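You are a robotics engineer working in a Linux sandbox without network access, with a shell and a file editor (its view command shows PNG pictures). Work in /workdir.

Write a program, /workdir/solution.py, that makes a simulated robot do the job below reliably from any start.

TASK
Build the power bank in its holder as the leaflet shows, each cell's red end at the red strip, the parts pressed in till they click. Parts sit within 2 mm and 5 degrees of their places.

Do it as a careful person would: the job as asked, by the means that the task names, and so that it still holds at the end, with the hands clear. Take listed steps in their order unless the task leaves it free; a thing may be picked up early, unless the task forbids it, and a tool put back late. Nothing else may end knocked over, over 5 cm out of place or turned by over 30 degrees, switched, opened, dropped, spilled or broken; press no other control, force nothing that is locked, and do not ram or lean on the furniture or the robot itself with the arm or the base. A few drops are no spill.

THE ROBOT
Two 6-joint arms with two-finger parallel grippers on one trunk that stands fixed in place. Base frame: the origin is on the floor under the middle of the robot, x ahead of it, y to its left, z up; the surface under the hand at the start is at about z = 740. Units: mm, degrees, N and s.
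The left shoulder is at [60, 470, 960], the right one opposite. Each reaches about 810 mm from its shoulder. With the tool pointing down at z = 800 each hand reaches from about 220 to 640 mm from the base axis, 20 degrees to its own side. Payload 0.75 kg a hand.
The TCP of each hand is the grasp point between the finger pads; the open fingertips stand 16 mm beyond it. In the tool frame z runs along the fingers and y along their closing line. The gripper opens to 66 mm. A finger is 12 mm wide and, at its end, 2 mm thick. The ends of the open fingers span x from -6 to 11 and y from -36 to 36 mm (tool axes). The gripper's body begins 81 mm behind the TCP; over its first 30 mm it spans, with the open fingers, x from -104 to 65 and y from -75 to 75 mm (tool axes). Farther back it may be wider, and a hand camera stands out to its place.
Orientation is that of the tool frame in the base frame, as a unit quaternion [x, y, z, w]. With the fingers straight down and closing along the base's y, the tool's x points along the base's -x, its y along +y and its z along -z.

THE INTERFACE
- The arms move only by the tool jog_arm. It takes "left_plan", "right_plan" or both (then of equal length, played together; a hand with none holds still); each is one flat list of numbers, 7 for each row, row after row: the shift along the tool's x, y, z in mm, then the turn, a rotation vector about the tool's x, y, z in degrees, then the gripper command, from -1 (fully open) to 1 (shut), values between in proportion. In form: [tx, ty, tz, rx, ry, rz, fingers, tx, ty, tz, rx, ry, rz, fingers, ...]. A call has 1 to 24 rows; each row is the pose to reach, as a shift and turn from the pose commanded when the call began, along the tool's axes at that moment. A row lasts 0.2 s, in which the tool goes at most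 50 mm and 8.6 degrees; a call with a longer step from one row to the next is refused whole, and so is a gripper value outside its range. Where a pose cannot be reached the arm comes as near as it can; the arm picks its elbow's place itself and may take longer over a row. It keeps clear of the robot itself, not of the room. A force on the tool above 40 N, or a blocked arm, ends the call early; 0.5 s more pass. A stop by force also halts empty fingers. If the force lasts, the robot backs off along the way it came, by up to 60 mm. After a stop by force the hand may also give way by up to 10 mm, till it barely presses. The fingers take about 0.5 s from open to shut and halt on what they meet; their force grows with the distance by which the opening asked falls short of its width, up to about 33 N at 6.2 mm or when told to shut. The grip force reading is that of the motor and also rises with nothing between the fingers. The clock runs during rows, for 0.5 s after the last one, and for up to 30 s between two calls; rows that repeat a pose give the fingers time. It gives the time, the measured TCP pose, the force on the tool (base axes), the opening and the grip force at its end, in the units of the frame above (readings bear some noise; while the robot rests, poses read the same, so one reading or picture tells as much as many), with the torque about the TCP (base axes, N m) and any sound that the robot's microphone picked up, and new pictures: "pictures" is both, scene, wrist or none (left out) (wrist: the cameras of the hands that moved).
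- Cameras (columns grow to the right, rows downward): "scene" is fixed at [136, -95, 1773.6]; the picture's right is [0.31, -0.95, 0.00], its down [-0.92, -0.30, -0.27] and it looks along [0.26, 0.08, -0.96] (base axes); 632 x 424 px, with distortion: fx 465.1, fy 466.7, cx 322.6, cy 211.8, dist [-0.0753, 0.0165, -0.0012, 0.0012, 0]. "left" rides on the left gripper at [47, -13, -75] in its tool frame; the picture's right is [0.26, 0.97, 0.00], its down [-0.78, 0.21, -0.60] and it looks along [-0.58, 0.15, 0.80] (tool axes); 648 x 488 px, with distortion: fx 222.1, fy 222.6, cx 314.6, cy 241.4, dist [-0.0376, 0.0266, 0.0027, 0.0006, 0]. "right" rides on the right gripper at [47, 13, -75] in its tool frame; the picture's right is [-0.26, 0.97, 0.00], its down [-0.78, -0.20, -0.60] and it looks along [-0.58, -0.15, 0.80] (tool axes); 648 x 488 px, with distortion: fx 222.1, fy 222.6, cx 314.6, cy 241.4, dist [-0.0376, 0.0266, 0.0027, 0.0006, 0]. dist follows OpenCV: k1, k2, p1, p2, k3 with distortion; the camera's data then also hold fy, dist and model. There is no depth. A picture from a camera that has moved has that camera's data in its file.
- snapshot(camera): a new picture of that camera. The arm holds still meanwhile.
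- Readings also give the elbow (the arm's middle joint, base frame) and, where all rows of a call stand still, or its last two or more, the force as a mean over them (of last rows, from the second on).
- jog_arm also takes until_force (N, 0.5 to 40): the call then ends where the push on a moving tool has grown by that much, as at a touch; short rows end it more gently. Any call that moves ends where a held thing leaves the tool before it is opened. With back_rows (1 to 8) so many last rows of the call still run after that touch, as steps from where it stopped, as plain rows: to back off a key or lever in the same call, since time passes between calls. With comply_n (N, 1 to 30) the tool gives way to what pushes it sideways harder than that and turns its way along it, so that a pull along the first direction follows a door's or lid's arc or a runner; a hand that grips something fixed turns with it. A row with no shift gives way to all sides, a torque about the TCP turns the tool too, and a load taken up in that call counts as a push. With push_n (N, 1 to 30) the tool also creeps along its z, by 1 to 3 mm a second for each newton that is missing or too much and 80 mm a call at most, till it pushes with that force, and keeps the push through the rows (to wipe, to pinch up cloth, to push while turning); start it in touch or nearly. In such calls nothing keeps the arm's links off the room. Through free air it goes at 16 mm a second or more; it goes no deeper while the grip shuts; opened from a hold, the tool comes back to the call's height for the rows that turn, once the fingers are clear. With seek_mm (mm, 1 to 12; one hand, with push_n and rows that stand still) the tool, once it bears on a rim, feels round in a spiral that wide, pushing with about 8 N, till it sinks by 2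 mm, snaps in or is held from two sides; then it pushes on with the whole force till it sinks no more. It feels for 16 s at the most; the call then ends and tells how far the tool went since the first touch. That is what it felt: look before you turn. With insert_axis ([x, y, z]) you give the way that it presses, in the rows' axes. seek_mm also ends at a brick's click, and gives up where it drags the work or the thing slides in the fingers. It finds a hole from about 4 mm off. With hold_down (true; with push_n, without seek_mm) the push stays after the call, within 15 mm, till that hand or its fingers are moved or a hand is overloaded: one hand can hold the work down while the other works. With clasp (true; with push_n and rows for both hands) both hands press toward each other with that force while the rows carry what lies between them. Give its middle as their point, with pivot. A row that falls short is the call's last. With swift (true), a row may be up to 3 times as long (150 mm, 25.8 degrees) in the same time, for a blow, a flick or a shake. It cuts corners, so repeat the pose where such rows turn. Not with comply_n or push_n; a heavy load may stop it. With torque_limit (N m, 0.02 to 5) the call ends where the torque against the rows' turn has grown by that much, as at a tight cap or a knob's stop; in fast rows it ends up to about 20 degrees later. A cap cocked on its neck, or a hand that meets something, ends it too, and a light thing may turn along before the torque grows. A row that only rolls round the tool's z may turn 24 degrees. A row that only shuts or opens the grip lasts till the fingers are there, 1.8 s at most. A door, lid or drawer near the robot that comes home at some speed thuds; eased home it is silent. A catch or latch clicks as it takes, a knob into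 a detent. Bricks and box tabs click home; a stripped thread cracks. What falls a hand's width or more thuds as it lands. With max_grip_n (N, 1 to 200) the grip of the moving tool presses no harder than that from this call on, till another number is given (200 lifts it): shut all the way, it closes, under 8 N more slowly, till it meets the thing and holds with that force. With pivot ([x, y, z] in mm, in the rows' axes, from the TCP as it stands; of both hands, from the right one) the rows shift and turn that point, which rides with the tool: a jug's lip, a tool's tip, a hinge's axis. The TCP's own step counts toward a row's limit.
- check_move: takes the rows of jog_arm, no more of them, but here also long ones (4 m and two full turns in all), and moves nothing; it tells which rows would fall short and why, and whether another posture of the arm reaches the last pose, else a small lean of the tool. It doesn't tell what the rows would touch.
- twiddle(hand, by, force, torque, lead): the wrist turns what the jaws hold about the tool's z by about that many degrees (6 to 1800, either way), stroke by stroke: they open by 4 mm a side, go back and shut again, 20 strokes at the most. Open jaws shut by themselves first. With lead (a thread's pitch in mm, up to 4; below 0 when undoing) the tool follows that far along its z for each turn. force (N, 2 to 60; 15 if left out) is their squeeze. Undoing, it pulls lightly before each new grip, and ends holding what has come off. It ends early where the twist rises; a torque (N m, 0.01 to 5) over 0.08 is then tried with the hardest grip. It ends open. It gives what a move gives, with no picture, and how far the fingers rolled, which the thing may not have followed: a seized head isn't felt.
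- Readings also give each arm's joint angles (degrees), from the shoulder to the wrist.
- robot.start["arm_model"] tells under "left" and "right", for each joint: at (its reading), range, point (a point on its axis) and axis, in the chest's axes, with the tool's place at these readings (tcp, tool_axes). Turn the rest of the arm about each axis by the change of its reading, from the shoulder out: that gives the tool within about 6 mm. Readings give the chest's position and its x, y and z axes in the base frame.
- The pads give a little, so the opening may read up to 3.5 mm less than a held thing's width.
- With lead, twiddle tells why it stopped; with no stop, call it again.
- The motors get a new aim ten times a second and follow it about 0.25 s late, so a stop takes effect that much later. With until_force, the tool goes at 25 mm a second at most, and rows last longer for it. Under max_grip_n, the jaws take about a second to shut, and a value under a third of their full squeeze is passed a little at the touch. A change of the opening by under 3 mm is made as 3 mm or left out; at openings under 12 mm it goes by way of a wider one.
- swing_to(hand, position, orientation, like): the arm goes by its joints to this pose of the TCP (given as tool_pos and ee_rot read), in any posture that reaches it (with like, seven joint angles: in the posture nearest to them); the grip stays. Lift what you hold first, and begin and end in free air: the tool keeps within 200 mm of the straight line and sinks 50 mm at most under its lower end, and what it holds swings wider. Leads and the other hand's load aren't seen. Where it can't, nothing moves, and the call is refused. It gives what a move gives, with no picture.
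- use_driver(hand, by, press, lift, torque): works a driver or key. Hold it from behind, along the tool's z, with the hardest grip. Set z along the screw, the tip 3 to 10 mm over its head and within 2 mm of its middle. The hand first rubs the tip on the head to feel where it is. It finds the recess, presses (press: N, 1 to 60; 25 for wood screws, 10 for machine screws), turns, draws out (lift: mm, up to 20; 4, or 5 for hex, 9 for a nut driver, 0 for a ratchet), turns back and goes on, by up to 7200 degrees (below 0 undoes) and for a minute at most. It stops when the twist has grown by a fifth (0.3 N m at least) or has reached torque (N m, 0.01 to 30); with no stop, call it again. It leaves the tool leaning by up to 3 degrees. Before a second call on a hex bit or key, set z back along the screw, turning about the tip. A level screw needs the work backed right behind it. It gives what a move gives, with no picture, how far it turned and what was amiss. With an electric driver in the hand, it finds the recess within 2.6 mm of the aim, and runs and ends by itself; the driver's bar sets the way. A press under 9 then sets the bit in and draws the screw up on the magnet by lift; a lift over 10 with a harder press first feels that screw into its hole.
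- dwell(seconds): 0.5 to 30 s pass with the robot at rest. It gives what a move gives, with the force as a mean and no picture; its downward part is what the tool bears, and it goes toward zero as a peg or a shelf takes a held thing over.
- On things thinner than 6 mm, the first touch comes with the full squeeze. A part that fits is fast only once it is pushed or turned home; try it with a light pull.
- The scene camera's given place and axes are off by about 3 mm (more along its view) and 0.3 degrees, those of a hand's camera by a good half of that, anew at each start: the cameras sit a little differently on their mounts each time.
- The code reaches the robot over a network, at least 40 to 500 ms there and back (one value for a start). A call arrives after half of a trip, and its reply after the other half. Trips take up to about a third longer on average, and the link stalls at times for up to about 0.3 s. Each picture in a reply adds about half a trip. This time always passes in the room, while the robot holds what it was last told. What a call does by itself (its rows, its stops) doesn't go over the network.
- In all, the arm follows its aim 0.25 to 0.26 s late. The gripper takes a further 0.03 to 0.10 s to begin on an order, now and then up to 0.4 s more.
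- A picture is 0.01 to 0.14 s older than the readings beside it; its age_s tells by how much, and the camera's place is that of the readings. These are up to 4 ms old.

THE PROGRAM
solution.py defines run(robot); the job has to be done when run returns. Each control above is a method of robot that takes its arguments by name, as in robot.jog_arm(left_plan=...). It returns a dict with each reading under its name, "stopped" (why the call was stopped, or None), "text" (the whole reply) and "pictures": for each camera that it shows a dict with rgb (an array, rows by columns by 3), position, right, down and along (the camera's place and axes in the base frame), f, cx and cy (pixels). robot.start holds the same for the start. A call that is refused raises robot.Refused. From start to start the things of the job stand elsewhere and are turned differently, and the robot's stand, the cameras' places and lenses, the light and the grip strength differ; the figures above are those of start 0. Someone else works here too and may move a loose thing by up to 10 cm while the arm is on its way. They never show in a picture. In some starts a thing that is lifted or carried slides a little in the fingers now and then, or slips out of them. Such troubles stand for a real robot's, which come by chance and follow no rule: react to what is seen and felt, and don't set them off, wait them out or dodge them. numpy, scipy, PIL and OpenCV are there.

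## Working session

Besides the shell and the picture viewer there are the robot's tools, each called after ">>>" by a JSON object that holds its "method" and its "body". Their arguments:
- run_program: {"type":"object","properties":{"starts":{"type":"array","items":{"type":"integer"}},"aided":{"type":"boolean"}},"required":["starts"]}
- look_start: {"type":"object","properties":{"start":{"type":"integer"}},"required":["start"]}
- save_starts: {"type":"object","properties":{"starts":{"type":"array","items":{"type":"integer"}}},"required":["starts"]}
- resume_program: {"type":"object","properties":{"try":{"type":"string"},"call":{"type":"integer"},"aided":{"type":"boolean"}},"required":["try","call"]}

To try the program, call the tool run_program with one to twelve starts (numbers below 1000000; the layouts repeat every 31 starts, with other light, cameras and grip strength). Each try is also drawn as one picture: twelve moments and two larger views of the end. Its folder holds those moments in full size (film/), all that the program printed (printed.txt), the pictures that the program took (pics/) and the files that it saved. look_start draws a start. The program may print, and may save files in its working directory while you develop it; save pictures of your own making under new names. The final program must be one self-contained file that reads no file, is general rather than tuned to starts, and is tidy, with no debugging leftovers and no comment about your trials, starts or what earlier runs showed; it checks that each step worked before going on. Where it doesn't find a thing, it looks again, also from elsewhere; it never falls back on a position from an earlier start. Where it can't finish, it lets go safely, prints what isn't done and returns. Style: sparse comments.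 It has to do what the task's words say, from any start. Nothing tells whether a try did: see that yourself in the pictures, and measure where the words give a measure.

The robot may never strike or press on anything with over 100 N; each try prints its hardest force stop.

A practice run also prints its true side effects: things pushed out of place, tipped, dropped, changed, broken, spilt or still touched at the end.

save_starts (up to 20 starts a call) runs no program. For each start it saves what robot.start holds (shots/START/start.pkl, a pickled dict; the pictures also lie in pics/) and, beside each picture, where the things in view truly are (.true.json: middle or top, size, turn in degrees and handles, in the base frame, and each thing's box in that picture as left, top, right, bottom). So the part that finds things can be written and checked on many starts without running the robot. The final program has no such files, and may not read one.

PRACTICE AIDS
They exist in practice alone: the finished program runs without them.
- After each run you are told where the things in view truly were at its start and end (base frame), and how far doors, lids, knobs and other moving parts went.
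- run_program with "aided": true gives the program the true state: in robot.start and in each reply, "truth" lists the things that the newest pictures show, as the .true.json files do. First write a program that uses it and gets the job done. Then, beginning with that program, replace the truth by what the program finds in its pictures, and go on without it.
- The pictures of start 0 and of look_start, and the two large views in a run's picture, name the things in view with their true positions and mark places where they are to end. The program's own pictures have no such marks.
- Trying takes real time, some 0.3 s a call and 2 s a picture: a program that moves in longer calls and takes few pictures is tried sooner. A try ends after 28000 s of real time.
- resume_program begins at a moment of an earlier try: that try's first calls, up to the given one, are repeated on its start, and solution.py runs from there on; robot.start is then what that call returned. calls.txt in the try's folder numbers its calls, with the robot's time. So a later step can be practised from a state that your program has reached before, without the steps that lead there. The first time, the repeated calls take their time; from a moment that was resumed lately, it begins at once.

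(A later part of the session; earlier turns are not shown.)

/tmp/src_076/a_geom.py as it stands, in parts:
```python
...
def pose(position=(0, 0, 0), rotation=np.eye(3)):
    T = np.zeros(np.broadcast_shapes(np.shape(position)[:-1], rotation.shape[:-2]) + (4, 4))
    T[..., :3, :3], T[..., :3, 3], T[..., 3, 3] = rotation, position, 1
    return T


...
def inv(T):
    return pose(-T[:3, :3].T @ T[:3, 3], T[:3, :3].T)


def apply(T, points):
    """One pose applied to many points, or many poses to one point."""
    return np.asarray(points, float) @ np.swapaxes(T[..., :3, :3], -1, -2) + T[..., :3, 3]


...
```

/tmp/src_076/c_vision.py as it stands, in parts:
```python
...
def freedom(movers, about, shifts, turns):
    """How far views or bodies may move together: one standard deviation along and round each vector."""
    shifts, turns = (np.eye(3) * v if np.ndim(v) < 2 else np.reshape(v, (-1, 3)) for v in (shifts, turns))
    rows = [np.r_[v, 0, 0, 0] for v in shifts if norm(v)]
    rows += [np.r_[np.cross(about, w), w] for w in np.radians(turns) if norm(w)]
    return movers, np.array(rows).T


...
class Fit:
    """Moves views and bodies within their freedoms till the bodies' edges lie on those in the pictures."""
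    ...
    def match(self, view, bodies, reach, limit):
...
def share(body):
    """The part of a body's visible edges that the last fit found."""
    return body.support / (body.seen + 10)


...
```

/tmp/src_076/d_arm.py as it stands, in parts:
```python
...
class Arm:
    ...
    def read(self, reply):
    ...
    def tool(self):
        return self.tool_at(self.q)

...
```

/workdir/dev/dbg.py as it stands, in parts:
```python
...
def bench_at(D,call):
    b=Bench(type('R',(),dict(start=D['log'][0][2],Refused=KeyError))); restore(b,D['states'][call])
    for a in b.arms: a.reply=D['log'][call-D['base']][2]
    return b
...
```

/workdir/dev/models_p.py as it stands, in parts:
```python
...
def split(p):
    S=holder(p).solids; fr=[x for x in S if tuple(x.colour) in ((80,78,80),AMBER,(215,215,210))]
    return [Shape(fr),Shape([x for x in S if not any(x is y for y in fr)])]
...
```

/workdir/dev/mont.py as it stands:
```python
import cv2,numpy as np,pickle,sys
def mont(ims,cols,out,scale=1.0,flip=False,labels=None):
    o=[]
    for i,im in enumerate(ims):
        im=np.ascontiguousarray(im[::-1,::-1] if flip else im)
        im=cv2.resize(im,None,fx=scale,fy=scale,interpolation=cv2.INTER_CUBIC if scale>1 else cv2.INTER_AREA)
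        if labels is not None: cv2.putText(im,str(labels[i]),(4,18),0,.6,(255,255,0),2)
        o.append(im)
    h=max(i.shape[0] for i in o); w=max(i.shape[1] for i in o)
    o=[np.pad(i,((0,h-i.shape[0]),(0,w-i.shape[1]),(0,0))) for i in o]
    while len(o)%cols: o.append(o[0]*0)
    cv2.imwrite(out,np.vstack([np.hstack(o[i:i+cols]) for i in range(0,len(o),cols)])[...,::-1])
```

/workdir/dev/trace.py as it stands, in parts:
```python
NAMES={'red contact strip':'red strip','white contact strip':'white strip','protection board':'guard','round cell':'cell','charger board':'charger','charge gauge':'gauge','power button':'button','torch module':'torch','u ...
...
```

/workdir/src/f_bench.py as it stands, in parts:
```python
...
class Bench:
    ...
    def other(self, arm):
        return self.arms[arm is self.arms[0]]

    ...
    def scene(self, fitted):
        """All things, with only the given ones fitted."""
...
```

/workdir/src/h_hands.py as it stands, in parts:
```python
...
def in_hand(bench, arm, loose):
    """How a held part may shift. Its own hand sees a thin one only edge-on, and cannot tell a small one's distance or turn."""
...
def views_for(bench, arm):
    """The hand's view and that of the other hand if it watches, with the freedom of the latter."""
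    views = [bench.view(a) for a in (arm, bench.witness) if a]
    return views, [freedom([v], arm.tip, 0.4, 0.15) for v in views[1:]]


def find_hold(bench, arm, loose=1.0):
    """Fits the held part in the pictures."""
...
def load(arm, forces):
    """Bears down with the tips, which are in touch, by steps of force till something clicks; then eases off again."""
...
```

```bash
cd /workdir && cat dev/pre.py dev/dbg.py | head -120; cat dev/rec.py dev/trace.py; grep -n "witness\|seat\b" runs/076_start62/trace.txt | head -30
```

```text
import glob as _g
for _f in sorted(_g.glob('/workdir/src/*.py'))+['/workdir/dev/dbg.py']: exec(compile(open(_f).read(),_f,'exec'))
import sys,pickle,time; sys.path.insert(0,'/workdir/dev')
from mont import mont
import numpy as np, cv2
np.set_printoptions(precision=2,suppress=True,linewidth=200)
def overlay(view,bodies,scale=2,crop=None,gam=.7,m=None):
    im=(255*(view.rgb.clip(0,255)/255.)**gam).astype(np.uint8)
    im=cv2.resize(im,None,fx=scale,fy=scale,interpolation=cv2.INTER_CUBIC)
    if m is None: m=view.edge_points(bodies,3000); good=np.ones(len(m['n']),bool)
    else: good=m['good']
    px=(view.pixels(m['n'])+.5)*scale-.5
    for p,g in zip(px,good): cv2.circle(im,tuple(int(round(v*16)) for v in p),8,(255,255,0) if g else (255,0,255),-1,cv2.LINE_8,4)
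    if crop is not None:
        c,w,h=crop; c=view.project(c)*scale; x=int(np.clip(c[0]-w/2,0,im.shape[1]-w)); y=int(np.clip(c[1]-h/2,0,im.shape[0]-h)); im=im[y:y+h,x:x+w]
    return im
def paramfit(build,p,keys,fits,pick,prior=2.0):
    """one Gauss-Newton step on shape parameters with the fits' freedoms eliminated; build(p)->list of shapes, pick(body)->index or None"""
    base=build(p); D=[]
    for k in keys:
        q=type(p)(p); q[k]+=1e-3; D.append([(a.points-b.points)/1e-3 for a,b in zip(build(q),base)])
    H=np.eye(len(keys))/prior**2; g=np.zeros(len(keys))
    for fit in fits:
        Js,Ks,r,w=[],[],[],[]
        for m in fit.matches:
            K=np.zeros((len(m['J']),len(keys)))
            for b,body in enumerate(m['bodies']):
                j=pick(body)
                if j is None: continue
                i=m['body']==b; s=body.shape; e=m['edge'][i]; u=(s.span[e,0]+(s.span[e,1]-s.span[e,0])*m['u'][i])[:,None]
                for k in range(len(keys)):
                    d=D[k][j][s.ends[e,0]]*(1-u)+D[k][j][s.ends[e,1]]*u
                    K[i,k]=((d@body.T[:3,:3].T)*m['pull'][i]).sum(1)
            ww=m['quality']*np.exp(-.5*(m['miss']/1.0)**2); t=ww.sum(1)
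            Js.append(m['J']);Ks.append(K);r.append((ww*m['miss']).sum(1)/(t+1e-9));w.append(m['weight']*t/(t+.15))
        if not Js: continue
        J,K,r,w=map(np.concatenate,(Js,Ks,r,w))
        A=(J.T*w)@J+np.eye(J.shape[1]); B=(J.T*w)@K
        H+=(K.T*w)@K-B.T@np.linalg.solve(A,B); g+=(K.T*w)@r-B.T@np.linalg.solve(A,(J.T*w)@r-fit.theta)
    d=np.linalg.solve(H,g)
    for k,v in zip(keys,d): p[k]=float(p[k]+v)
    return dict(zip(keys,np.sqrt(np.diag(np.linalg.inv(H)))))
def show(p,sd=None): print(','.join(f'{k}={v:.2f}'+(f'[{sd[k]:.1f}]' if sd and sd.get(k,0)>.1 else '') for k,v in p.items()))
def crop(view,c,half,scale,gam=.8):
    p=view.project(np.array(c,float)); M=np.array([[-scale,0,(p[0]+half)*scale],[0,-scale,(p[1]+half)*scale]])
    return cv2.warpAffine((255*(view.rgb.clip(0,255)/255.)**gam).astype(np.uint8),M,(int(2*half*scale),)*2,flags=cv2.INTER_CUBIC)
class P(dict):
    __getattr__=dict.__getitem__
def arm_of(reply,side):
    class R: start=reply
    return Arm(R,side)
def replay_aims(D,side):
    """yields (index,name,q before,q,aim,previous row's aim)"""
    A=arm_of(D['log'][0][2],side); T=linkage(A.shoulder,A.q)[2]
    for i,(n,k,r) in enumerate(D['log']):
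        if n=='swing_to' and k['hand']==side: prev=T; T=pose(k['position'],Rotation.from_quat(k['orientation']).as_matrix())
        elif n=='jog_arm' and side+'_plan' in k:
            rows=np.reshape(k[side+'_plan'],(-1,7)); Ts=[T]+[T@pose(x[:3],turn(x[3:6])) for x in rows]; T=Ts[-1]
            prev=next((t for t in Ts[::-1] if max(gap(t,T))>1e-3),T)
        else: continue
        q0=A.q; A.read(r); yield i,n,q0,A.q,angles(A.shoulder,T),angles(A.shoulder,prev)
        if r['stopped']: T=linkage(A.shoulder,A.q)[2]
NAMES={'red contact strip':'red strip','white contact strip':'white strip','protection board':'guard','round cell':'cell','charger board':'charger','charge gauge':'gauge','power button':'button','torch module':'torch','upper shell':'lid'}
def truth(s):
    import json
    T={}
    for f in _g.glob(f'/workdir/shots/{s}/pics/*.true.json'):
        for t in json.load(open(f))['things']: T[(t['name'],tuple(t['centre']))]=t
    return list(T.values())
def rundir(run): return _g.glob('/workdir/runs/'+(run if '_' in str(run) else '%03d_*'%int(run)))[0]
class Pic(dict):
    def __getitem__(s,k):
        v=dict.__getitem__(s,k)
        return (cv2.imread(s.file)[...,::-1].copy() if v is None else cv2.imdecode(v,1) if v.ndim<3 else v) if k=='rgb' else v
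def load(run):
    D=pickle.load(open(rundir(run)+'/log.pkl','rb'))
    files={c:sorted(_g.glob(rundir(run)+'/pics/*_%s.png'%c),key=lambda f:int(f.split('/')[-1].split('_')[0])) for c in ('left','right','scene')}
    for i,(_,_,r) in list(enumerate(D['log']))[::-1]:
        for c,p in r.get('pictures',{}).items():
            r['pictures'][c]=p=Pic(p); p.file=files[c].pop() if files[c] else None
    if os.path.exists(rundir(run)+'/states.pkl'): D['states']=pickle.load(open(rundir(run)+'/states.pkl','rb'))
    return D
exec(open('/workdir/dev/rec.py').read())
def bench_at(D,call):
    b=Bench(type('R',(),dict(start=D['log'][0][2],Refused=KeyError))); restore(b,D['states'][call])
    for a in b.arms: a.reply=D['log'][call-D['base']][2]
    return b
def bench_of(D,run,name):
    b=Bench(type('R',(),dict(start=D['log'][0][2],Refused=KeyError))); restore(b,pickle.load(open(rundir(run)+f'/{name}.pkl','rb'))); return b
def views_of(D,b,idx):
    out=[]
    for k,i in idx:
        if k=='scene': continue
        A=b.arms[k=='right']; r=D['log'][i][2]; A.read(r); v=View(r['pictures'][k],A.camera_at(A.q),fingers=hand(A.tool,A.opening)[:2]); v.side=k; out.append(v)
    return out
def ortho(v,T,hx,hy,z,s=3):
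    g=np.stack(np.meshgrid(np.arange(hy,-hy,-1/s),np.arange(hx,-hx,-1/s))[::-1],-1); P=apply(T,np.concatenate([g,np.full(g.shape[:2]+(1,),z)],-1))
    return cv2.remap(v.rgb,v.project(P).astype(np.float32),None,cv2.INTER_CUBIC)


import pickle, time, os, copy, glob
np.set_printoptions(precision=2, suppress=True, linewidth=200)
LOG = []; STATES = {}; BENCH = []; BASE = [0]
def calls(): return BASE[0] + len(LOG) - 1
def light(r):
    r = dict(r, pictures={c: dict(p, rgb=None) for c, p in r.get('pictures', {}).items()}, text='')
    if 'truth' in r: r['truth'] = [{k: t[k] for k in ('name', 'centre', 'yaw', 'tilt', 'foot_top_z')} for t in r['truth']]
    return r
class Rec:
    def __init__(s, r): s.r = r; s.start = r.start; s.Refused = r.Refused; LOG.append(('start', {}, r.start))
    def __getattr__(s, n):
        def f(**k):
            if BENCH: STATES[calls()] = state(BENCH[0])
            x = getattr(s.r, n)(**k)
            if n != 'check_move': LOG.append((n, k, light(x)))
            return x
        return f
def dump(**k):
    if BENCH: STATES[calls()] = state(BENCH[0])
    pickle.dump(STATES, open('states.pkl', 'wb'))
    pickle.dump(dict(k, log=LOG, base=BASE[0]), open('log.pkl', 'wb'))
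def state(b):
    return dict(calls=calls(), clicks=b.link.clicks, holder=b.holder.T, shell=b.shell.T, sight=[(s[0].side, *s[1:]) for s in b.sightings], parts=[(p.name, p.T, p.seated) for p in b.parts], sided=[len(p.symmetries) < len(p.kind.symmetries) for p in b.parts],
              arms=[dict({k: copy.deepcopy(v) for k, v in a.__dict__.items() if k not in ('reply', 'link', 'held')}, held=b.parts.index(a.held) if a.held in b.parts else None) for a in b.arms])
def restore(b, st):
    b.holder.T = st['holder']; b.shell.T = st.get('shell', st['holder']); b.sightings = [(b.arms[s[0] == 'right'], *s[1:]) for s in st['sight']]
    b.parts = [Part(n, T) for n, T, _ in st['parts']]
    for p, (_, _, s) in zip(b.parts, st['parts']): p.seated = s
    b.link.clicks = st.get('clicks', sum(p.seated and not p.kind.thin for p in b.parts))
    for p, s in zip(b.parts, st.get('sided', [])): p.symmetries = p.symmetries[::1 + s]
    for a, d in zip(b.arms, st['arms']): a.__dict__.update(copy.deepcopy(d)); a.held = None if d['held'] is None else b.parts[d['held']]
def resumed(robot, run, call):
    b = Bench(robot); d = glob.glob('/workdir/runs/%03d_*' % run if isinstance(run, int) else '/workdir/runs/' + run)[0]
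    st = pickle.load(open(d + '/states.pkl', 'rb'))[call] if isinstance(call, int) else pickle.load(open(d + '/' + call + '.pkl', 'rb'))
    restore(b, st); BASE[0] = st['calls']; return b


NAMES={'red contact strip':'red strip','white contact strip':'white strip','protection board':'guard','round cell':'cell','charger board':'charger','charge gauge':'gauge','power button':'button','torch module':'torch','upper shell':'lid'}
def last_truth():
    for n,k,r in LOG[::-1]:
        if r.get('pictures') and 'truth' in r: return r['truth']
    return []
def tr(part):
    t=[x for x in last_truth() if NAMES.get(x['name'])==part.name]
    if not t: return ''
    x=min(t,key=lambda x:norm(part.middle-x['centre'])); return 'true %s t%d y%d %d-%d'%(np.array(x['centre']).astype(int),x['tilt'],x['yaw'],*x['foot_top_z'])
def ps(p): return '%s z%s h%.0f'%(p.middle.round(1),p.T[:3,2].round(2),heading(p.T[:3,0]))
VERB=[1]
def say(level,*a):
    if not OUT: OUT.append(open('trace.txt','w',buffering=1))
    print(calls(),*a,file=OUT[0])
    if level<=LOUD[0]: print(calls(),*a)
OUT=[]; LOUD=[0]; MARKS=[]
def crash():
    import traceback; t=traceback.format_exc(); say(9,t); print('CRASH',calls(),' / '.join(l.strip()[:150] for l in t.splitlines()[-6:] if '^^' not in l))
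def finish():
    dump(); print('steps',' '.join(MARKS),'| clicks',BENCH[0].link.clicks,'calls',calls(),'cpu %.0f'%time.process_time())
def traced(name,after,before=None):
    obj,_,attr=name.rpartition('.'); f=getattr(globals()[obj],attr) if obj else globals()[attr]
    def g(*a,**k):
        c=before(*a,**k) if before else None
        try: r=f(*a,**k)
        except Setback as e:
            if not hasattr(e,'told'): e.told=1; say(0,'SETBACK in',name,str(e)[:110])
            raise
        after(r,c,*a,**k); return r
    setattr(globals()[obj],attr,g) if obj else globals().__setitem__(attr,g)
def tilt_of(T): return angle_between(T[:3,2],-Z)
traced('Planner.plan',lambda r,c,s:say(1,'PLAN',s.part.name,r and ' '.join('%s:%s/%.0f@%.0f%s'%(x.what,x.arm.side[0],tilt_of(x.T@x.grip),apply(x.grip,TIP)[0],'L%d'%x.lean if x.lean else '') for x in r)))
traced('find_hold',lambda r,c,b,a,*_:say(2,' hold d',(apply(a.hold@inv(c),TIP)-TIP).round(1),turn_of(a.hold@inv(c)).round(1),'sh %.2f op %.1f'%(share(a.held),a.opening),tr(a.held)),lambda b,a,*_:a.hold)
def _tb(r,c,b,a,m,*_):
    s=''
    if a.held:
        T=a.tool@a.hold; P=min((b.shell.T@p for n,p in STEPS if n==a.held.name),key=lambda P:norm(P[:3,3]-T[:3,3])); P=a.held.kind.likes(P,T)
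        s='rel %s %s sh %.2f %s'%((T[:3,3]-P[:3,3]).round(1),turn_of(T@inv(P)).round(1),share(a.held),tr(a.held))
    say(2,' bearing',r,(a.tip-c).round(1),'sh %.2f'%(sum(x.support for x in m)/(1+sum(x.seen for x in m))),s)
traced('take_bearing',_tb,lambda b,a,*_:a.tip)
traced('load',lambda r,c,a,f,*_:f and say(1+(len(f)==1),' load',a.link.clicked,len(LOG)-c[1]-1,(a.tip-c[0]).round(1),LOG[-2][2][a.side+'_wrist_force'],a.reply['stopped'] or ''),lambda a,*_:(a.tip,len(LOG)))
traced('offset_in_touch',lambda r,c,b,a,*_:say(1,' touch',r[0].round(1),'ends',r[1].round(1),r[2].round(1),tr(a.held)))
traced('Bench.examine',lambda r,c,b,p:say(1,'EXAMINE',p.name,r,ps(p),tr(p)))
traced('pick',lambda r,c,b,p,*a:say(2,' picked'))
traced('check_grip',lambda *a:0)
for _n in ('seat','rest','hand_over','recover','locate','close','lay_lid','touch','prepare'): traced(_n,lambda *a:0)
traced('put_in',lambda r,c,b,n,p:(MARKS.append('%s%d'%(n[:2],calls())),say(1,'DONE',n)))
traced('fetch',lambda r,*a:say(0,'FETCH',r))
traced('shove',lambda r,c,b,p:say(0,'SHOVE',r,(p.middle-c).round()),lambda b,p:p.middle)
traced('set_down',lambda *a:say(0,'SET DOWN'))
traced('Bench.take_stock',lambda r,c,b,v:say(1,'STOCK',' | '.join('%s %.2f %s'%(p.name[:5],p.score,p.middle.round().astype(int)) for p in b.parts if not p.seated)))
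traced('inspect_lid',lambda r,c,b,lid:say(1,' overhang',*overhang(lid,b.shell.T@STEPS[-1][1]).round(1),'%.2f'%share(lid),tr(lid)))
traced('wipe',lambda r,c,b,l,s,e:say(1,' wiped',s,e))
traced('in_place',lambda r,c,b,p:say(1 if r else 0,' in place',p.name,r,'%.2f'%share(p),tr(p)))
traced('press_home',lambda r,c,b,p,*a,**k:say(1 if r else 0,' pressed home',p.name,r))
traced('look_over',lambda r,c,b:c>0 and say(0,'LOOKED OVER',c,missing_clicks(b)),lambda b:missing_clicks(b))
traced('let_go',lambda r,c,a,*_:calls()-c>1 and say(0,'WEDGED',calls()-c,a.opening),lambda *a:calls())
_rec=recover
def recover(b):
    FAILS.append(calls())
    if len(FAILS)==CFG.get('fails',12)+1: raise GiveUp('too many setbacks')
    return _rec(b)
FAILS=[]
traced('Bench.look',lambda r,c,b,t,*a,**k:say(2,' look',unit(t-r.T[:3,3]).round(2),'%.0f'%norm(t-r.T[:3,3])))
_refine=refine
def refine(part,views,*a,**k):
    import sys
    T=part.T; m=part.middle; _refine(part,views,*a,**k)
    if sys._getframe(1).f_code.co_name=='find_top' and VERB[0]>2: print('   way',part.T[:3,2].round(1),part.T[:3,0].round(1),'%.2f %.2f'%(part.score,share(part)))
    if sys._getframe(1).f_code.co_name=='reach': say(2,' refit',(part.middle-m).round(1),turn_of(part.T@inv(T)).round(0),'sc %.2f sh %.2f'%(part.score,share(part)),ps(part),tr(part))
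traced('Bench.__init__',lambda r,c,b,*a:BENCH.append(b))
def _fl(r,c,b,lid,h,m=()):
    P=b.shell.T@STEPS[-1][1]; E=inv(P)@lid.T
    say(1,' lid',E[:3,3].round(1),turn_of(E).round(1),'sh %.2f %.2f'%(share(lid),sum(x.support for x in m)/(1+sum(x.seen for x in m))),*[apply(v,TIP).round(1) for v in r.values()],tr(lid))
traced('find_lid',_fl)
traced('clasp_for',lambda r,c,b,a,l,p:say(1,' clasp',a.side,r[:3,2].round(2),r[:3,0].round(2),strain(a.joints_for(p@r)).round(1)))
13:35 PLAN charger pick:r/7@0 seat:r/8@0
18:42 PLAN charger seat:r/9@0
36:70 PLAN torch pick:r/24@-1L10 rest:r/24@-1 pick:r/54@-1 seat:r/36@-1
41:79 PLAN torch rest:r/24@-1 pick:r/54@-1 seat:r/36@-1
43:84 PLAN torch pick:r/54@-1 seat:r/36@-1
48:90 PLAN torch seat:r/36@0
62:112 PLAN gauge pick:r/36@0 rest:r/54@0 pick:r/12@0 seat:r/12@0
67:122 PLAN gauge rest:r/54@0 pick:r/12@0 seat:r/12@0
69:129 PLAN gauge pick:r/12@0 seat:r/12@0
74:136 PLAN gauge seat:r/12@-0
86:154 PLAN button pick:r/42@0L5 rest:r/48@0 pick:r/12@0 seat:r/12@0
91:166 PLAN button rest:r/48@-0 pick:r/12@0 seat:r/12@0
93:171 PLAN button pick:r/12@0 seat:r/12@0
98:178 PLAN button seat:r/12@-0
119:232 SETBACK in seat the button does not go in
120:235 PLAN button rest:r/12@0 pick:r/54@0 rest:r/36@0 pick:r/54@0 seat:r/36@0
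122:241 PLAN button pick:r/54@0 rest:r/36@0 pick:r/54@0 seat:r/36@0
127:248 PLAN button pick:r/54@0 seat:r/36@0
132:258 PLAN button seat:r/36@-0
144:280 PLAN guard pick:r/0@0 seat:r/0@0
149:290 PLAN guard seat:r/0@-1
165:314 PLAN red strip pick:l/24@56 pass:l/24@56 seat:r/24@0
170:326 PLAN red strip pass:l/24@55 seat:r/24@0
175:336 PLAN red strip seat:r/24@-0
191:369 PLAN white strip pick:l/37@0 seat:l/32@0
196:375 PLAN white strip seat:l/32@-1
231:486 SETBACK in seat the white strip does not go in
232:491 PLAN white strip seat:l/28@2
253:552 SETBACK in seat stopped in row 5 (left hand): the force on the tool passed its limit at 47 N (the readings are from after the 
256:561 PLAN white strip pass:l/28@9 seat:r/24@56
```

```bash
cd /workdir && sed -n 130,322p src/c_vision.py
```

```text
            A, B = apply(M, s.a), apply(M, s.b)
            e = np.flatnonzero(((f1 != f2) | (f1 & s.sharp)) & (A[:, 2] > 12) & (B[:, 2] > 12))
            pa, pb = A[e, :2] / A[e, 2:], B[e, :2] / B[e, 2:]
            keep = self.inside(self.pixels((pa + pb) / 2), -10)
            e, along = e[keep], (pb - pa)[keep]
            total = np.r_[0, np.cumsum(norm(along) * self.f[0])]
            step = max(1.5, total[-1] / limit)
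            at = np.arange(step / 2, total[-1], step)
            i = np.searchsorted(total, at) - 1
            u, e = (at - total[i]) / (total[i + 1] - total[i]), e[i]
            found.append(np.c_[A[e] + (B[e] - A[e]) * u[:, None], unit(along[i])[:, ::-1] * (-1, 1),
                               np.full(len(e), b), s.owner[e], e, u, np.full(len(e), step)])
        found = np.vstack(found)
        c, normal, own = found[:, :3], found[:, 3:5], found[:, 5:7]
        n = c[:, :2] / c[:, 2:]
        rays = n + np.array([-0.3, 0.3, -2.5, 2.5])[:, None, None] * normal / self.f[0]
        depth, hit, colour = (a.reshape(4, len(n), *a.shape[1:]) for a in self.cast(bodies, rays.reshape(-1, 2)))
        hidden = ((depth < c[:, 2] - 2.5) & (hit[..., 0] != own[:, 0])).any(0)
        step = (colour[1] - colour[0]) @ CHROMA.T
        keep = self.inside(self.pixels(n)) & (hit[:2] == own).all(2).any(0) & ~hidden & (norm(step) > 14)
        return dict(c=c[keep], n=n[keep], normal=normal[keep], step=step[keep], body=own[keep, 0].astype(int),
                    edge=found[keep, 7].astype(int), u=found[keep, 8], length=found[keep, 9])

    def crossings(self, e, reach):
        """For each edge point, the likeliest places of its colour step along the normal, and their quality."""
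        pitch = 0.5 if reach < 10 else 1.0
        k = np.arange(-reach - 2 * pitch, reach + 2.5 * pitch, pitch)
        tangent = e['normal'][:, None, ::-1] * (-1, 1)
        profile = 0
        for side in (-0.8, 0.8):
            at = self.pixels(e['n'][:, None] + (k[:, None] * e['normal'][:, None] + side * tangent) / self.f[0])
            profile = profile + cv2.remap(self.light if reach < 5 else self.rgb, at.astype(np.float32), None, cv2.INTER_CUBIC,
                                          borderMode=cv2.BORDER_REPLICATE) / 2
        if reach < 5:  # blur spreads light, so only there does an edge keep its place
            profile = profile * np.maximum(profile.mean(1, keepdims=True), 1) ** (1 / GAMMA - 1) / GAMMA
        profile = profile @ CHROMA.T
        trust = np.ones_like(e['step'])
        trust[:, 0] = 1 / np.hypot(1, norm(e['step'][:, 1:]) / 35)  # where the hue changes, lightness tells little
        step, slope = e['step'] * trust, (profile[:, 2:] - profile[:, :-2]) / (2 * pitch) * trust[:, None]
        g = (slope * unit(step)[:, None]).sum(2)
        left, mid, right = g[:, :-2], g[:, 1:-1], g[:, 2:]
        cosine = mid / (norm(slope[:, 1:-1]) + 1)
        strength = np.maximum(mid, 0) / (0.06 * norm(step)[:, None] + 1.5)
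        quality = np.where((mid >= left) & (mid > right), np.maximum(cosine, 0) ** 4 * strength ** 2 / (1 + strength ** 2), 0)
        place = k[2:-2] + pitch * 0.5 * (left - right) / np.minimum(left - 2 * mid + right, -1e-6)
        best = np.argsort(-quality, axis=1)[:, :2 if reach < 5 else 4]
        return np.clip(np.take_along_axis(place, best, 1), -99, 99), np.take_along_axis(quality, best, 1)


def freedom(movers, about, shifts, turns):
    """How far views or bodies may move together: one standard deviation along and round each vector."""
    shifts, turns = (np.eye(3) * v if np.ndim(v) < 2 else np.reshape(v, (-1, 3)) for v in (shifts, turns))
    rows = [np.r_[v, 0, 0, 0] for v in shifts if norm(v)]
    rows += [np.r_[np.cross(about, w), w] for w in np.radians(turns) if norm(w)]
    return movers, np.array(rows).T


def settle(J, place, quality, weight, theta, delta, widths):
    """Robust least squares for each row of delta, with the matches weighted anew at each width."""
    outer = (J[:, :, None] * J[:, None]).reshape(len(J), -1)
    for width in widths:
        w = quality * np.exp(-0.5 * ((place - (delta @ J.T)[..., None]) / width) ** 2)
        total = w.sum(2)
        gain = weight / (total + 0.15) / max(width, 0.8) ** 2
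        H = ((gain * total) @ outer).reshape(len(delta), len(theta), -1) + np.eye(len(theta))
        delta = np.linalg.solve(H, ((gain * (w * place).sum(2)) @ J - theta)[..., None])[..., 0]
    score = np.log1p(total / 0.15) @ weight - 0.5 * ((theta + delta) ** 2).sum(1)
    best = score.argmax()
    return delta[best], H[best], score[best]


class Fit:
    """Moves views and bodies within their freedoms till the bodies' edges lie on those in the pictures."""

    def __init__(self, scenes, freedoms, reaches=(16, 6, 3), limit=700):
        count = sum(basis.shape[1] for _, basis in freedoms) + 1  # the last lets small things look larger or smaller
        self.maps, column = {}, 0
        for movers, basis in freedoms:
            for mover in movers:
                self.maps.setdefault(mover, np.zeros((6, count)))[:, column:column + basis.shape[1]] = basis
            column += basis.shape[1]
        start = {mover: mover.T for mover in self.maps}
        self.theta, self.H, self.score = np.zeros(count), np.eye(count), 0
        for body in (b for _, bodies in scenes for b in bodies):
            body.support = body.seen = 0
        for reach in reaches:
            self.matches = [m for view, bodies in scenes if (m := self.match(view, bodies, reach, limit))]
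            if not self.matches:
                return
            J, place, quality, weight = (np.concatenate([m[key] for m in self.matches])
                                         for key in ('J', 'place', 'quality', 'weight'))
            if reach > 8:
                i = np.arange(0, len(J), len(J) // 350 + 1)
                data = J[i], place[i], quality[i], weight[i] * len(J) / len(i), self.theta
                delta, _, _ = settle(*data, self.guesses(*data, reach), np.linspace(reach / 5, 1.2, 7))
            else:
                delta, self.H, self.score = settle(J, place, quality, weight, self.theta, np.zeros((1, count)),
                                                   np.linspace(reach / 3, reach / 5, 5))
            self.theta = np.r_[(self.theta + delta)[:-1], 0]
            for mover, M in self.maps.items():
                mover.T = screw(M @ self.theta) @ start[mover]
        for m in self.matches:
            m['miss'] = m['place'] - (m['J'] @ delta)[:, None]
            m['good'] = (m['quality'] * (np.abs(m['miss']) < 1.2)).max(1) > 0.25
            for b, body in enumerate(m['bodies']):
                body.seen += m['length'][m['body'] == b].sum()
                body.support += m['length'][(m['body'] == b) & m['good']].sum()

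    def match(self, view, bodies, reach, limit):
        bodies = bodies + view.fingers
        e = view.edge_points(bodies, limit)
        if not len(e['c']):
            return None
        e['place'], e['quality'] = view.crossings(e, reach)
        pull = np.c_[e['normal'], -(e['normal'] * e['n']).sum(1)] * view.f[0] / e['c'][:, 2:] @ view.T[:3, :3].T
        points = apply(view.T, e['c'])
        rate = np.c_[pull, np.cross(points, pull)]
        still = np.zeros((6, len(self.theta)))
        e['J'] = np.zeros((len(rate), len(self.theta)))
        for b, body in enumerate(bodies):
            i = e['body'] == b
            e['J'][i] = rate[i] @ (self.maps.get(body, still) - self.maps.get(view, still))
            e['J'][i, -1] = 0.03 * ((points[i] - body.middle) * pull[i]).sum(1) * (body.shape.radius < 20)
        e['weight'] = np.minimum(e['length'], 6) / 4 * np.minimum(norm(e['step']) / 70, 1)
        return dict(e, view=view, bodies=bodies, pull=pull)

    @staticmethod
    def guesses(J, place, quality, weight, theta, reach):
        draws = np.random.default_rng(0).normal(size=(2500, len(theta))) * np.linspace(0, 1.3, 2500)[:, None] ** 0.3
        k = np.arange(-reach - 6, reach + 7)
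        table = (quality[:, None] * np.exp(-0.5 * ((place[:, None] - k[:, None]) / (reach / 6)) ** 2)).sum(2)
        bins = np.clip(np.rint(draws @ J.T).astype(int) - k[0], 0, len(k) - 1)
        score = np.log1p(table / 0.15)[np.arange(len(J)), bins] @ weight - 0.5 * ((theta + draws) ** 2).sum(1)
        return draws[np.r_[0, np.argsort(-score)[:24]]]

    def doubt(self, mover, point, other=None):
        """Covariance of the shift at a point and of the turn in degrees, of one mover against another."""
        M = self.maps.get(mover, 0) - self.maps.get(other, 0)
        M = np.r_[M[:3] + np.cross(M[3:].T, point).T, np.degrees(M[3:])]
        return M @ np.linalg.solve(self.H, M.T)


def share(body):
    """The part of a body's visible edges that the last fit found."""
    return body.support / (body.seen + 10)


class Marks:
    """Points on a shape with their colours, and points round its outline that should not have its main colour."""

    def __init__(self, shape, main, count, margin):
        rng, rows = np.random.default_rng(0), []
        self.colours = list(dict.fromkeys([main] + [s.colour for s in shape.solids]))
        corners = [s.points[s.hull.simplices] for s in shape.solids]
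        areas = [norm(np.cross(c[:, 1] - c[:, 0], c[:, 2] - c[:, 0])) for c in corners]
        density = 6000 / sum(a.sum() for a in areas)
        for s, c, area in zip(shape.solids, corners, areas):
            i = rng.choice(len(c), int(area.sum() * density), p=area / area.sum())
            points, normals = (rng.dirichlet(np.ones(3), len(i))[..., None] * c[i]).sum(1), s.hull.equations[i, :3]
            rows.append(np.c_[points, normals, np.full(len(i), self.colours.index(s.colour))][shape.distances(points + 0.03 * normals) > 0])
        rows = rng.permutation(np.vstack(rows))
        shares = np.bincount(rows[:, 6].astype(int)) ** 0.6
        rows = np.vstack([rows[rows[:, 6] == k][:int(count * part / shares.sum() + 0.5)] for k, part in enumerate(shares)])
        self.normals, self.colour = rows[:, 3:6], rows[:, 6].astype(int)
        half, ring = (shape.high - shape.low) / 2, []
        for (k, along), a, b in itertools.product(enumerate(np.eye(3)), SIDES, SIDES):
            n1, n2, n = a * np.roll(along, 1), b * np.roll(along, 2), int(count / 10 * half[k] ** 0.5 / (half ** 0.5).sum() + 0.8)
            ring += [np.r_[shape.middle + (n1 + n2) * (half + margin) + along * half * u, n1, n2]
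                     for u in np.linspace(-1, 1, 2 * n + 1)[1::2]]
        self.ring, self.points = np.array(ring), np.vstack([rows[:, :3], np.array(ring)[:, :3]])

    def agreement(self, poses, views):
        """How well each pose agrees with the views' colours, up to 1, and how much of the shape they show."""
        count = len(self.normals)
        group = np.eye(3)[np.r_[self.colour > 0, np.full(len(self.ring), 2)]]
        colour, hits, shown = np.r_[self.colour, np.zeros(len(self.ring), int)], *np.zeros((2, len(poses), 3))
        for view in views:
            like = np.array([view.likeness(c) for c in self.colours])
            M = (inv(view.T) @ poses).astype(np.float32)
            near = np.flatnonzero((M[:, 2, 3] > 15) & (np.abs(M[:, :2, 3]) < 1.7 * M[:, 2:3, 3]).all(1))
            for i in np.array_split(near, len(near) // 500 + 1):
                c = np.float32(self.points) @ M[i, :3, :3].swapaxes(1, 2) + M[i, None, :3, 3]
                at = view.pixels(c[..., :2] / np.maximum(c[..., 2:], 1))
                x, y = (np.clip(at[..., k] + 0.5, 0, int(view.size[k]) - 3).astype(int) for k in range(2))
                free = view.inside(at) & (c[..., 2] < view.depths[y // 4, x // 4] + group @ (4, 4, 25))
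                eye = -(M[i, None, :3, 3] @ M[i, :3, :3])[:, 0]
                facing = np.maximum(eye @ self.normals.T - (self.points[:count] * self.normals).sum(1) - 0.22 * norm(eye)[:, None], 0)
                outline = (eye @ self.ring[:, 3:6].T > 0) != (eye @ self.ring[:, 6:].T > 0)
                weight = np.hstack([w / (w.sum(1, keepdims=True) + 1e-6) for w in (facing, outline)]) * free * view.f[0] / norm(eye)[:, None]
                hits[i] += (weight * like[colour, y, x]) @ group
                shown[i] += weight @ group
        main, other, around = ((hits + (0, 0.014, 0.05)) / (shown + (0.12, 0.02, 0.1))).T
        return main * (0.6 + 0.5 * other) - around, shown[:, :2].sum(1)
```

```bash
cd /workdir && sed -n 189,262p runs/076_start62/trace.txt | cut -c1-230; python - <<'EOF'
exec(open('/workdir/dev/pre.py').read())
D=load('076_start62')
for i in range(375,400):
    n,k,r=D['log'][i]; print(i,n,[x for x in k if 'plan' in x] or k.get('camera'),list(r.get('pictures',{})))
EOF
```

```text
369  look [ 0.66  0.02 -0.75] 135
369 EXAMINE white strip True [526.6 168.3 752.6] z[0.01 0.08 1.  ] h86 true [532 150 754] t0 y-90 746-763
369 PLAN white strip pick:l/37@0 seat:l/32@0
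370  refit [-1. -0.  0.] [0. 0. 6.] sc 0.61 sh 0.59 [525.6 168.2 752.6] z[-0.    0.08  1.  ] h-88 true [532 150 754] t0 y-90 746-763
371  refit [-0.1 -0.   0. ] [-0. -0. -1.] sc 0.71 sh 0.64 [525.4 168.2 752.7] z[-0.    0.08  1.  ] h-89 true [532 150 754] t0 y-90 746-763
375  hold d [0. 0. 0.] [ 0.1  0.  -0.8] sh 0.60 op 0.8 true [531 151 787] t0 y-89 779-796
375  picked
375 PLAN white strip seat:l/32@-1
376  hold d [ 0. -0. -0.] [0.2 0.  0.1] sh 0.70 op 0.8 true [449 -76 797] t5 y-91 783-811
376  bearing True [0.5 0.1 1.1] sh 0.68 rel [-2.1 -0.7 31. ] [ 0.  -0.4 -0.4] sh 0.70 true [449 -76 797] t5 y-91 783-811
377  bearing True [ 2.   1.4 -0.2] sh 0.74 
378  hold d [ 0.5 -0.1 -0.6] [-0.1 -4.7  0.6] sh 0.57 op 0.8 true [449 -76 797] t5 y-91 784-811
380  bearing True [-0.4 -0.6 -0.5] sh 0.77 rel [ 2.6  0.7 16.2] [ 0.6 -0.5  0.3] sh 0.55 true [454 -74 783] t0 y-90 774-792
384  bearing True [0.3 0.1 0.1] sh 0.76 rel [ 1.9  1.6 11.4] [-0.2  0.3  0.4] sh 0.58 true [453 -74 778] t1 y-90 769-787
393  load False 1 [ 0.7 -0.2 -1.4] [-2.3, 4.7, 9.9] 
395  bearing True [0.6 0.4 0.3] sh 0.77 rel [-0.1  0.4  3.8] [-4.5  0.6 -0.2] sh 0.57 true [450 -76 772] t5 y-90 758-785
395  touch [-0.1  0.4  3.8] ends [ 0.1  0.2 -1.2] [-0.4  0.6  8.9] true [450 -76 772] t5 y-90 758-785
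397  bearing True [-0.4 -0.6 -0.6] sh 0.75 rel [ 1.6  4.4 14.8] [-3.8  0.   0.3] sh 0.57 true [452 -73 782] t4 y-90 769-795
402  bearing True [0.3 0.7 0.2] sh 0.72 rel [ 5.1  2.5 14.1] [-1.8 -0.8  0.8] sh 0.58 true [456 -75 781] t2 y-89 771-792
411  load False 1 [ 0.1  0.5 -1.2] [-2.8, 2.2, 2.8] 
413  bearing True [-0.4 -0.5  0.4] sh 0.79 rel [-14.6  -1.2  -9. ] [ 1.3  7.5 -2. ] sh 0.57 true [438 -79 757] t2 y-92 747-766
413  touch [-13.9  -1.   -5. ] ends [-11.5  -1.1  -3.6] [-16.3  -1.   -6.4] true [438 -79 757] t2 y-92 747-766
415  bearing True [-0.1  0.4 -0.5] sh 0.72 rel [-15.4   1.    3.7] [ 1.8  4.5 -1.5] sh 0.57 true [436 -77 769] t3 y-92 759-779
420  bearing True [-0.6 -0.4  0.1] sh 0.73 rel [-3.7 -0.9  8.5] [ 0.4 -0.6 -0.3] sh 0.58 true [447 -79 775] t1 y-90 767-784
429  load False 1 [ 0.2 -2.2 -0.1] [-11.2, 9.6, 12.5] 
431  bearing True [-0.1 -0.6  0.5] sh 0.74 rel [-5.  -6.   8.3] [ 0.4  5.2 -0.2] sh 0.67 true [447 -84 774] t0 y-90 766-783
431  touch [-5.  -6.   8.3] ends [-4.7 -6.   8.8] [-5.2 -6.   7.8] true [447 -84 774] t0 y-90 766-783
433  bearing True [ 0.2  1.  -0.8] sh 0.73 rel [ 3.1 -2.4 15.9] [ 0.7  5.2 -0.9] sh 0.59 true [456 -81 782] t1 y-91 773-790
438  bearing True [ 0.1 -0.8  0.2] sh 0.75 rel [ 0.6 -0.3 12. ] [-0.2  0.3  0.5] sh 0.64 true [453 -78 778] t7 y-90 768-788
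447  load False 1 [ 0.2 -0.2 -0.3] [2.3, -2.3, 11.2] 
449  bearing True [-0.1  0.3  0.7] sh 0.75 rel [-1.4  0.5  5.4] [-2.5  0.5  0. ] sh 0.74 true [451 -78 772] t7 y-90 758-786
449  touch [-1.4  0.5  5.4] ends [-1.4  0.4  2.6] [-1.3  0.5  8.2] true [451 -78 772] t7 y-90 758-786
451  bearing True [-0.1 -1.  -0.5] sh 0.74 rel [-1.7  2.4 10.3] [-0.9  0.7  0.5] sh 0.66 true [451 -75 776] t7 y-90 763-788
456  bearing True [ 0.1 -0.1 -0.1] sh 0.76 rel [-1.5  0.6 10.4] [-0.5  0.2  0.2] sh 0.68 true [451 -77 776] t7 y-90 765-788
465  load False 1 [-0.  -0.2 -1.1] [-7.5, 5.9, 10.0] 
467  bearing True [-0.1  0.9  0.6] sh 0.75 rel [-1.6  0.6  5.5] [-2.5  0.5 -0.2] sh 0.70 true [451 -78 772] t7 y-90 758-786
467  touch [-1.6  0.6  5.5] ends [-1.4  0.5  2.7] [-1.9  0.7  8.4] true [451 -78 772] t7 y-90 758-786
469  bearing True [-0.2  0.6 -2. ] sh 0.67 rel [-1.7  3.2 13.1] [-0.2 -0.4 -0.7] sh 0.68 true [451 -76 778] t7 y-90 765-790
474  bearing True [ 0.  -0.9  1. ] sh 0.74 rel [-1.3 -1.4 10.2] [-0.6  0.7 -0. ] sh 0.72 true [451 -79 775] t6 y-90 762-788
483  load False 1 [-0.1 -0.5 -0.7] [-9.2, 8.1, 10.1] 
485  bearing True [0.1 0.4 0.8] sh 0.74 rel [-1.4 -3.6  6.1] [-2.1  0.4  0.1] sh 0.73 true [451 -82 772] t7 y-90 758-786
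485  touch [-1.4 -3.6  6.1] ends [-1.5 -3.7  3.7] [-1.3 -3.6  8.5] true [451 -82 772] t7 y-90 758-786
486 SETBACK in seat the white strip does not go in
491 PLAN white strip seat:l/28@2
492  hold d [-0.  0.  0.] [-0.3  0.   0.7] sh 0.84 op 0.8 true [458 -75 797] t8 y-91 786-809
492  bearing True [-0.8 -6.7 -3.4] sh 0.65 rel [ 5.1 -4.4 28.7] [-1.6 -0.1  0.7] sh 0.78 true [458 -75 797] t8 y-91 786-809
494  bearing True [ 3.3 -7.  -1.3] sh 0.69 
495  hold d [-5.1  0.1 -1.5] [0.3 0.2 0. ] sh 0.66 op 0.8 true [458 -75 796] t8 y-91 785-808
497  bearing True [-0.2 -0.3  0.4] sh 0.62 rel [ 8.1  3.9 20.4] [-0.6 -0.8  0.9] sh 0.70 true [462 -74 789] t8 y-91 779-799
502  bearing True [-0.4 -0.3  0.5] sh 0.63 rel [ 7.1  3.  15.9] [-1.1 -0.5  0.9] sh 0.78 true [461 -75 784] t8 y-91 773-795
511  load False 1 [-0.2  0.1 -0. ] [10.5, -9.5, 14.5] 
513  bearing True [0.3 1.7 0.1] sh 0.56 rel [ 6.2  3.1 15.1] [-1.  -0.4  0.6] sh 0.71 true [460 -77 783] t8 y-91 772-795
513  touch [ 6.2  3.1 15.1] ends [ 5.6  3.  14. ] [ 6.9  3.1 16.2] true [460 -77 783] t8 y-91 772-795
515  bearing True [ 0.  -0.3 -0.1] sh 0.56 rel [ 6.8  3.  15.2] [-1.1 -0.1  0.3] sh 0.71 true [460 -77 784] t8 y-91 772-795
520  bearing True [ 0.1  1.2 -0. ] sh 0.56 rel [ 6.7  2.2 15.2] [-1.1 -0.5  0.3] sh 0.72 true [460 -78 783] t8 y-91 772-795
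529  load False 1 [-1.8  1.2 -8.1] [5.0, -4.5, 8.3] 
531  bearing True [1.1 1.3 3.5] sh 0.39 rel [-3.   1.2  8. ] [1.  0.7 0.4] sh 0.70 true [449 -80 773] t8 y-90 760-786
531  touch [-3.   1.2  8. ] ends [-3.4  1.1  9.2] [-2.6  1.3  6.8] true [449 -80 773] t8 y-90 760-786
533  bearing True [ 0.4  2.8 -0.7] sh 0.55 rel [-2.8  7.4  9. ] [2.3 1.  0.1] sh 0.73 true [449 -77 773] t8 y-90 760-785
538  bearing True [-0.7  1.   0.2] sh 0.53 rel [-1.8  4.8  8.8] [0.1 0.6 0.2] sh 0.89 true [451 -80 772] t7 y-90 758-786
547  load False 1 [-0.  -0.5 -0. ] [-2.9, 6.3, 22.9] 
549  bearing True [-0.4 -0.5  1. ] sh 0.44 rel [-1.3 -1.5  7.9] [ 0.3 -0.5 -0.7] sh 0.65 true [451 -86 772] t7 y-90 758-786
549  touch [-1.3 -1.5  7.9] ends [ 0.5 -3.8  9.1] [-3.1  0.8  6.7] true [451 -86 772] t7 y-90 758-786
551  bearing True [-0.6 -1.5  3.1] sh 0.41 rel [-2.2 -3.3  9.9] [-2.1 -1.2 -1.4] sh 0.74 true [450 -86 772] t9 y-91 758-786
552 SETBACK in seat stopped in row 5 (left hand): the force on the tool passed its limit at 47 N (the readings are from after the 
556 SETBACK in recover stopped in row 5 (left hand): the force on the tool passed its limit at 46 N (the readings are from after the 
558 SETBACK in recover stopped in row 6 (left hand): the force on the tool passed its limit at 46 N (the readings are from after the 
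561 PLAN white strip pass:l/28@9 seat:r/24@56
565  refit [2.3 4.5 0.5] [ 0. -0. -0.] sc 0.46 sh 0.45 [383.9  -9.2 761.3] z[-0.04 -0.04  0.83] h-29 true [408 -24 758] t15 y-31 740-777
566  refit [-0.5 -1.  -0. ] [-0.  0. -0.] sc 0.56 sh 0.60 [383.4 -10.2 761.3] z[-0.04 -0.04  0.83] h-29 true [407 -25 758] t15 y-32 740-777
576 SETBACK in pick stopped in row 4 (left hand): the force on the tool passed its limit at 44 N (the readings are from after the 
577 SETBACK in recover stopped in row 4 (left hand): the force on the tool passed its limit at 40 N (the readings are from after the 
578 SETBACK in recover stopped in row 4 (left hand): the force on the tool passed its limit at 40 N (the readings are from after the 
579 SETBACK in recover stopped in row 5 (left hand): the force on the tool passed its limit at 47 N (the readings are from after the 
375 jog_arm ['left_plan'] ['left']
376 jog_arm ['left_plan'] ['left']
377 jog_arm ['right_plan'] ['right']
378 snapshot left ['left']
379 jog_arm ['left_plan'] ['left']
380 snapshot right ['right']
381 jog_arm ['left_plan'] []
382 jog_arm ['left_plan'] []
383 snapshot left ['left']
384 snapshot right ['right']
385 jog_arm ['left_plan'] []
386 jog_arm ['left_plan'] []
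387 jog_arm ['left_plan'] []
388 jog_arm ['left_plan'] []
389 jog_arm ['left_plan'] []
390 jog_arm ['left_plan'] []
391 jog_arm ['left_plan'] []
392 jog_arm ['left_plan'] []
393 jog_arm ['left_plan'] []
394 snapshot left ['left']
395 snapshot right ['right']
396 jog_arm ['left_plan'] ['left']
397 snapshot right ['right']
398 jog_arm ['left_plan'] []
399 jog_arm ['left_plan'] []
```

```bash
cd /workdir && cat > /tmp/wt.py <<'EOF'
exec(open('/workdir/dev/pre.py').read())
import re
def views_at(D,b,call):
    pics={}
    for i in range(call-2,call+1):
        r=D['log'][i-D['base']][2]
        for c,p in r.get('pictures',{}).items(): pics[c]=p
    return pics
for d in sorted(sum([_g.glob('/workdir/runs/'+a) for a in sys.argv[1:]],[])):
    run=d.split('/')[-1]
    if not os.path.exists(d+'/trace.txt') or not os.path.exists(d+'/states.pkl'): continue
    L=open(d+'/trace.txt').read().splitlines(); D=load(run)
    for k,l in enumerate(L):
        if re.match(r'\d+  bearing True \[.*\] sh [\d.]+ $',l) and k+1<len(L) and 'hold d' in L[k+1]:
            call=int(L[k+1].split()[0])
            for shift in (0,-20,8):
                b=bench_at(D,call); arm=next(a for a in b.arms if a.held); b.witness=b.other(arm); part=arm.held
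                pics=views_at(D,b,call)
                for a in b.arms: a.reply=dict(a.reply,pictures=pics)
                if shift==0: before=apply(arm.tool@arm.hold,part.shape.middle)
                arm.hold=arm.hold@pose(X*shift)
                try: find_hold(b,arm)
                except Setback as e: print('setback',e)
                if shift==0:
                    tru=D['log'][call-D['base']][2].get('truth',[]); t=[x for x in tru if NAMES.get(x['name'])==part.name]; s=[x for x in tru if x['name']=='lower shell']
                    tc=np.array(t[0]['centre'])-np.r_[s[0]['centre'][:2],0]+np.r_[b.shell.T[:2,3],0] if t and s else before
                    print(run,call,part.name[:5],'was %5.1f'%((before-tc)@part.T[:3,0]),end=' ')
                print('| %5.1f z %4.1f sh %.2f'%((part.middle-tc)@part.T[:3,0],(part.middle-tc)[2],share(part)),end=' ')
            print(flush=True)
EOF
./e <<'EOF'
sub(H,'''    (views, freedoms), part = views_for(bench, arm), arm.held
    for size, reaches in''','''    (views, freedoms), part = views_for(bench, arm), arm.held
    if bench.witness:
        Fit([(views[1], bench.scene([part]))], [in_hand(bench, arm, 1), freedom([part], part.middle, [12 * part.T[:3, 0]], 0)], (20, 5, 36, 10))
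        arm.hold = inv(arm.tool) @ part.T
    for size, reaches in''')
EOF
time python /tmp/wt.py '076*' '075*'
```

```text
Traceback (most recent call last):
  File "/tmp/wt.py", line 22, in <module>
    try: find_hold(b,arm)
         ~~~~~~~~~^^^^^^^
  File "/workdir/src/h_hands.py", line 94, in find_hold
    (views, freedoms), part = views_for(bench, arm), arm.held
                              ~~~~~~~~~^^^^^^^^^^^^
  File "/workdir/src/h_hands.py", line 87, in views_for
    views = [bench.view(a) for a in (arm, bench.witness) if a]
             ~~~~~~~~~~^^^
  File "/workdir/src/f_bench.py", line 138, in view
    if arm.side not in arm.reply.get('pictures', {}) or arm.reply['t'] < other.reply['t']:
                                                        ~~~~~~~~~^^^^^
KeyError: 't'

real	0m0.764s
user	0m1.173s
sys	0m0.052s
```

```bash
cd /workdir && sed -i "s/a.reply=dict(a.reply,pictures=pics)/a.reply=dict(a.reply,pictures=pics,t=0)/" /tmp/wt.py && time python /tmp/wt.py '076*' '075*'
```

```text
075_start27 402 guard was   1.1 |   1.2 z -1.4 sh 0.63 |   1.2 z -1.3 sh 0.63 |   1.2 z -1.3 sh 0.63 
075_start27 436 red s was  -1.3 |  -1.3 z -0.4 sh 0.75 | -23.1 z -0.5 sh 0.67 |  -1.3 z -0.4 sh 0.75 
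075_start27 475 white was  -0.2 |  -0.2 z -0.7 sh 0.76 | -10.3 z -0.1 sh 0.67 |  -0.2 z -0.7 sh 0.76 
075_start28 290 guard was  -1.1 |  -1.1 z -1.2 sh 0.47 |  -1.1 z -1.2 sh 0.48 |  -1.1 z -1.2 sh 0.48 
075_start28 329 red s was   0.5 |   0.4 z -0.5 sh 0.82 | -21.3 z -0.2 sh 0.72 |   0.4 z -0.5 sh 0.82 
075_start28 367 white was  -1.4 |  -1.6 z -0.3 sh 0.90 |  -1.6 z -0.3 sh 0.90 |  -1.5 z -0.3 sh 0.90 
075_start29 213 guard was   0.9 |   1.0 z -1.4 sh 0.50 |   1.0 z -1.4 sh 0.50 |   1.0 z -1.4 sh 0.50 
075_start29 252 red s was   0.5 |   0.4 z -0.9 sh 0.76 | -21.6 z  0.1 sh 0.64 |   0.4 z -0.9 sh 0.76 
075_start29 292 white was  -0.5 |  -0.7 z -0.1 sh 0.95 |  -0.7 z -0.1 sh 0.95 |  -0.7 z -0.1 sh 0.95 
075_start30 461 guard was   0.2 |   0.2 z -0.8 sh 0.68 setback the guard is not seen in the fingers
| -23.9 z  0.2 sh 0.26 |   0.1 z -0.7 sh 0.68 
075_start30 493 red s was   0.1 |   0.0 z -0.5 sh 0.76 | -21.9 z -0.7 sh 0.68 |  -0.0 z -0.5 sh 0.76 
075_start30 531 white was   1.0 |  -0.9 z  1.7 sh 0.85 | -10.1 z  2.2 sh 0.79 |  -0.8 z  1.7 sh 0.85 
075_start7 301 guard was  -0.6 |  -0.6 z -0.9 sh 0.60 |  -0.6 z -0.9 sh 0.61 |  -0.6 z -0.9 sh 0.60 
075_start7 346 red s was  -0.1 |   0.0 z  0.1 sh 0.71 | -22.0 z -0.0 sh 0.62 |  -0.0 z  0.1 sh 0.71 
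075_start7 404 white was  -1.1 |  -1.2 z -0.6 sh 0.91 |  -7.1 z -0.2 sh 0.86 |  -1.2 z -0.6 sh 0.91 
076_start57 228 guard was   0.5 |   0.5 z -0.6 sh 0.66 |   0.5 z -0.6 sh 0.65 |   0.5 z -0.6 sh 0.66 
076_start57 268 red s was  -0.9 |  -1.0 z -0.8 sh 0.82 | -22.6 z -0.7 sh 0.68 |  -1.0 z -0.8 sh 0.82 
076_start62 293 guard was   1.0 |   1.0 z -0.8 sh 0.40 |   1.0 z -0.8 sh 0.39 |   1.0 z -0.8 sh 0.40 
076_start62 342 red s was   1.3 |   1.3 z  0.1 sh 0.80 | -20.8 z -0.2 sh 0.72 |   1.4 z  0.2 sh 0.80 
076_start62 378 white was -11.0 |  -0.6 z  0.2 sh 0.83 | -35.3 z  0.6 sh 0.57 |  -0.7 z  0.2 sh 0.83 
076_start62 495 white was -18.4 |   0.4 z -1.9 sh 0.75 | -35.4 z -2.8 sh 0.80 |   0.4 z -1.9 sh 0.75 
076_start65 243 guard was  -0.3 |  -0.3 z -0.6 sh 0.63 |  -0.4 z -0.6 sh 0.63 |  -0.3 z -0.6 sh 0.63 
076_start65 298 red s was  -0.2 |  -0.1 z -0.0 sh 0.74 | -22.3 z -0.0 sh 0.65 |  -0.2 z -0.0 sh 0.75 
076_start65 336 white was  -0.9 |  -1.0 z -0.8 sh 0.79 |  -1.0 z -0.7 sh 0.80 |  -1.0 z -0.8 sh 0.79 
076_start68 314 guard was   0.8 |   0.9 z -0.2 sh 0.56 |   0.8 z -0.1 sh 0.55 |   0.9 z -0.2 sh 0.55 
076_start68 368 red s was  -0.1 |  -0.3 z -0.7 sh 0.74 | -22.3 z -0.9 sh 0.62 |  -0.3 z -0.8 sh 0.74 
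076_start68 405 white was  -0.2 |  -0.3 z  0.4 sh 0.98 |  -0.3 z  0.4 sh 0.98 |  -0.3 z  0.4 sh 0.98 
real	0m15.218s
user	0m28.896s
sys	0m0.314s
```

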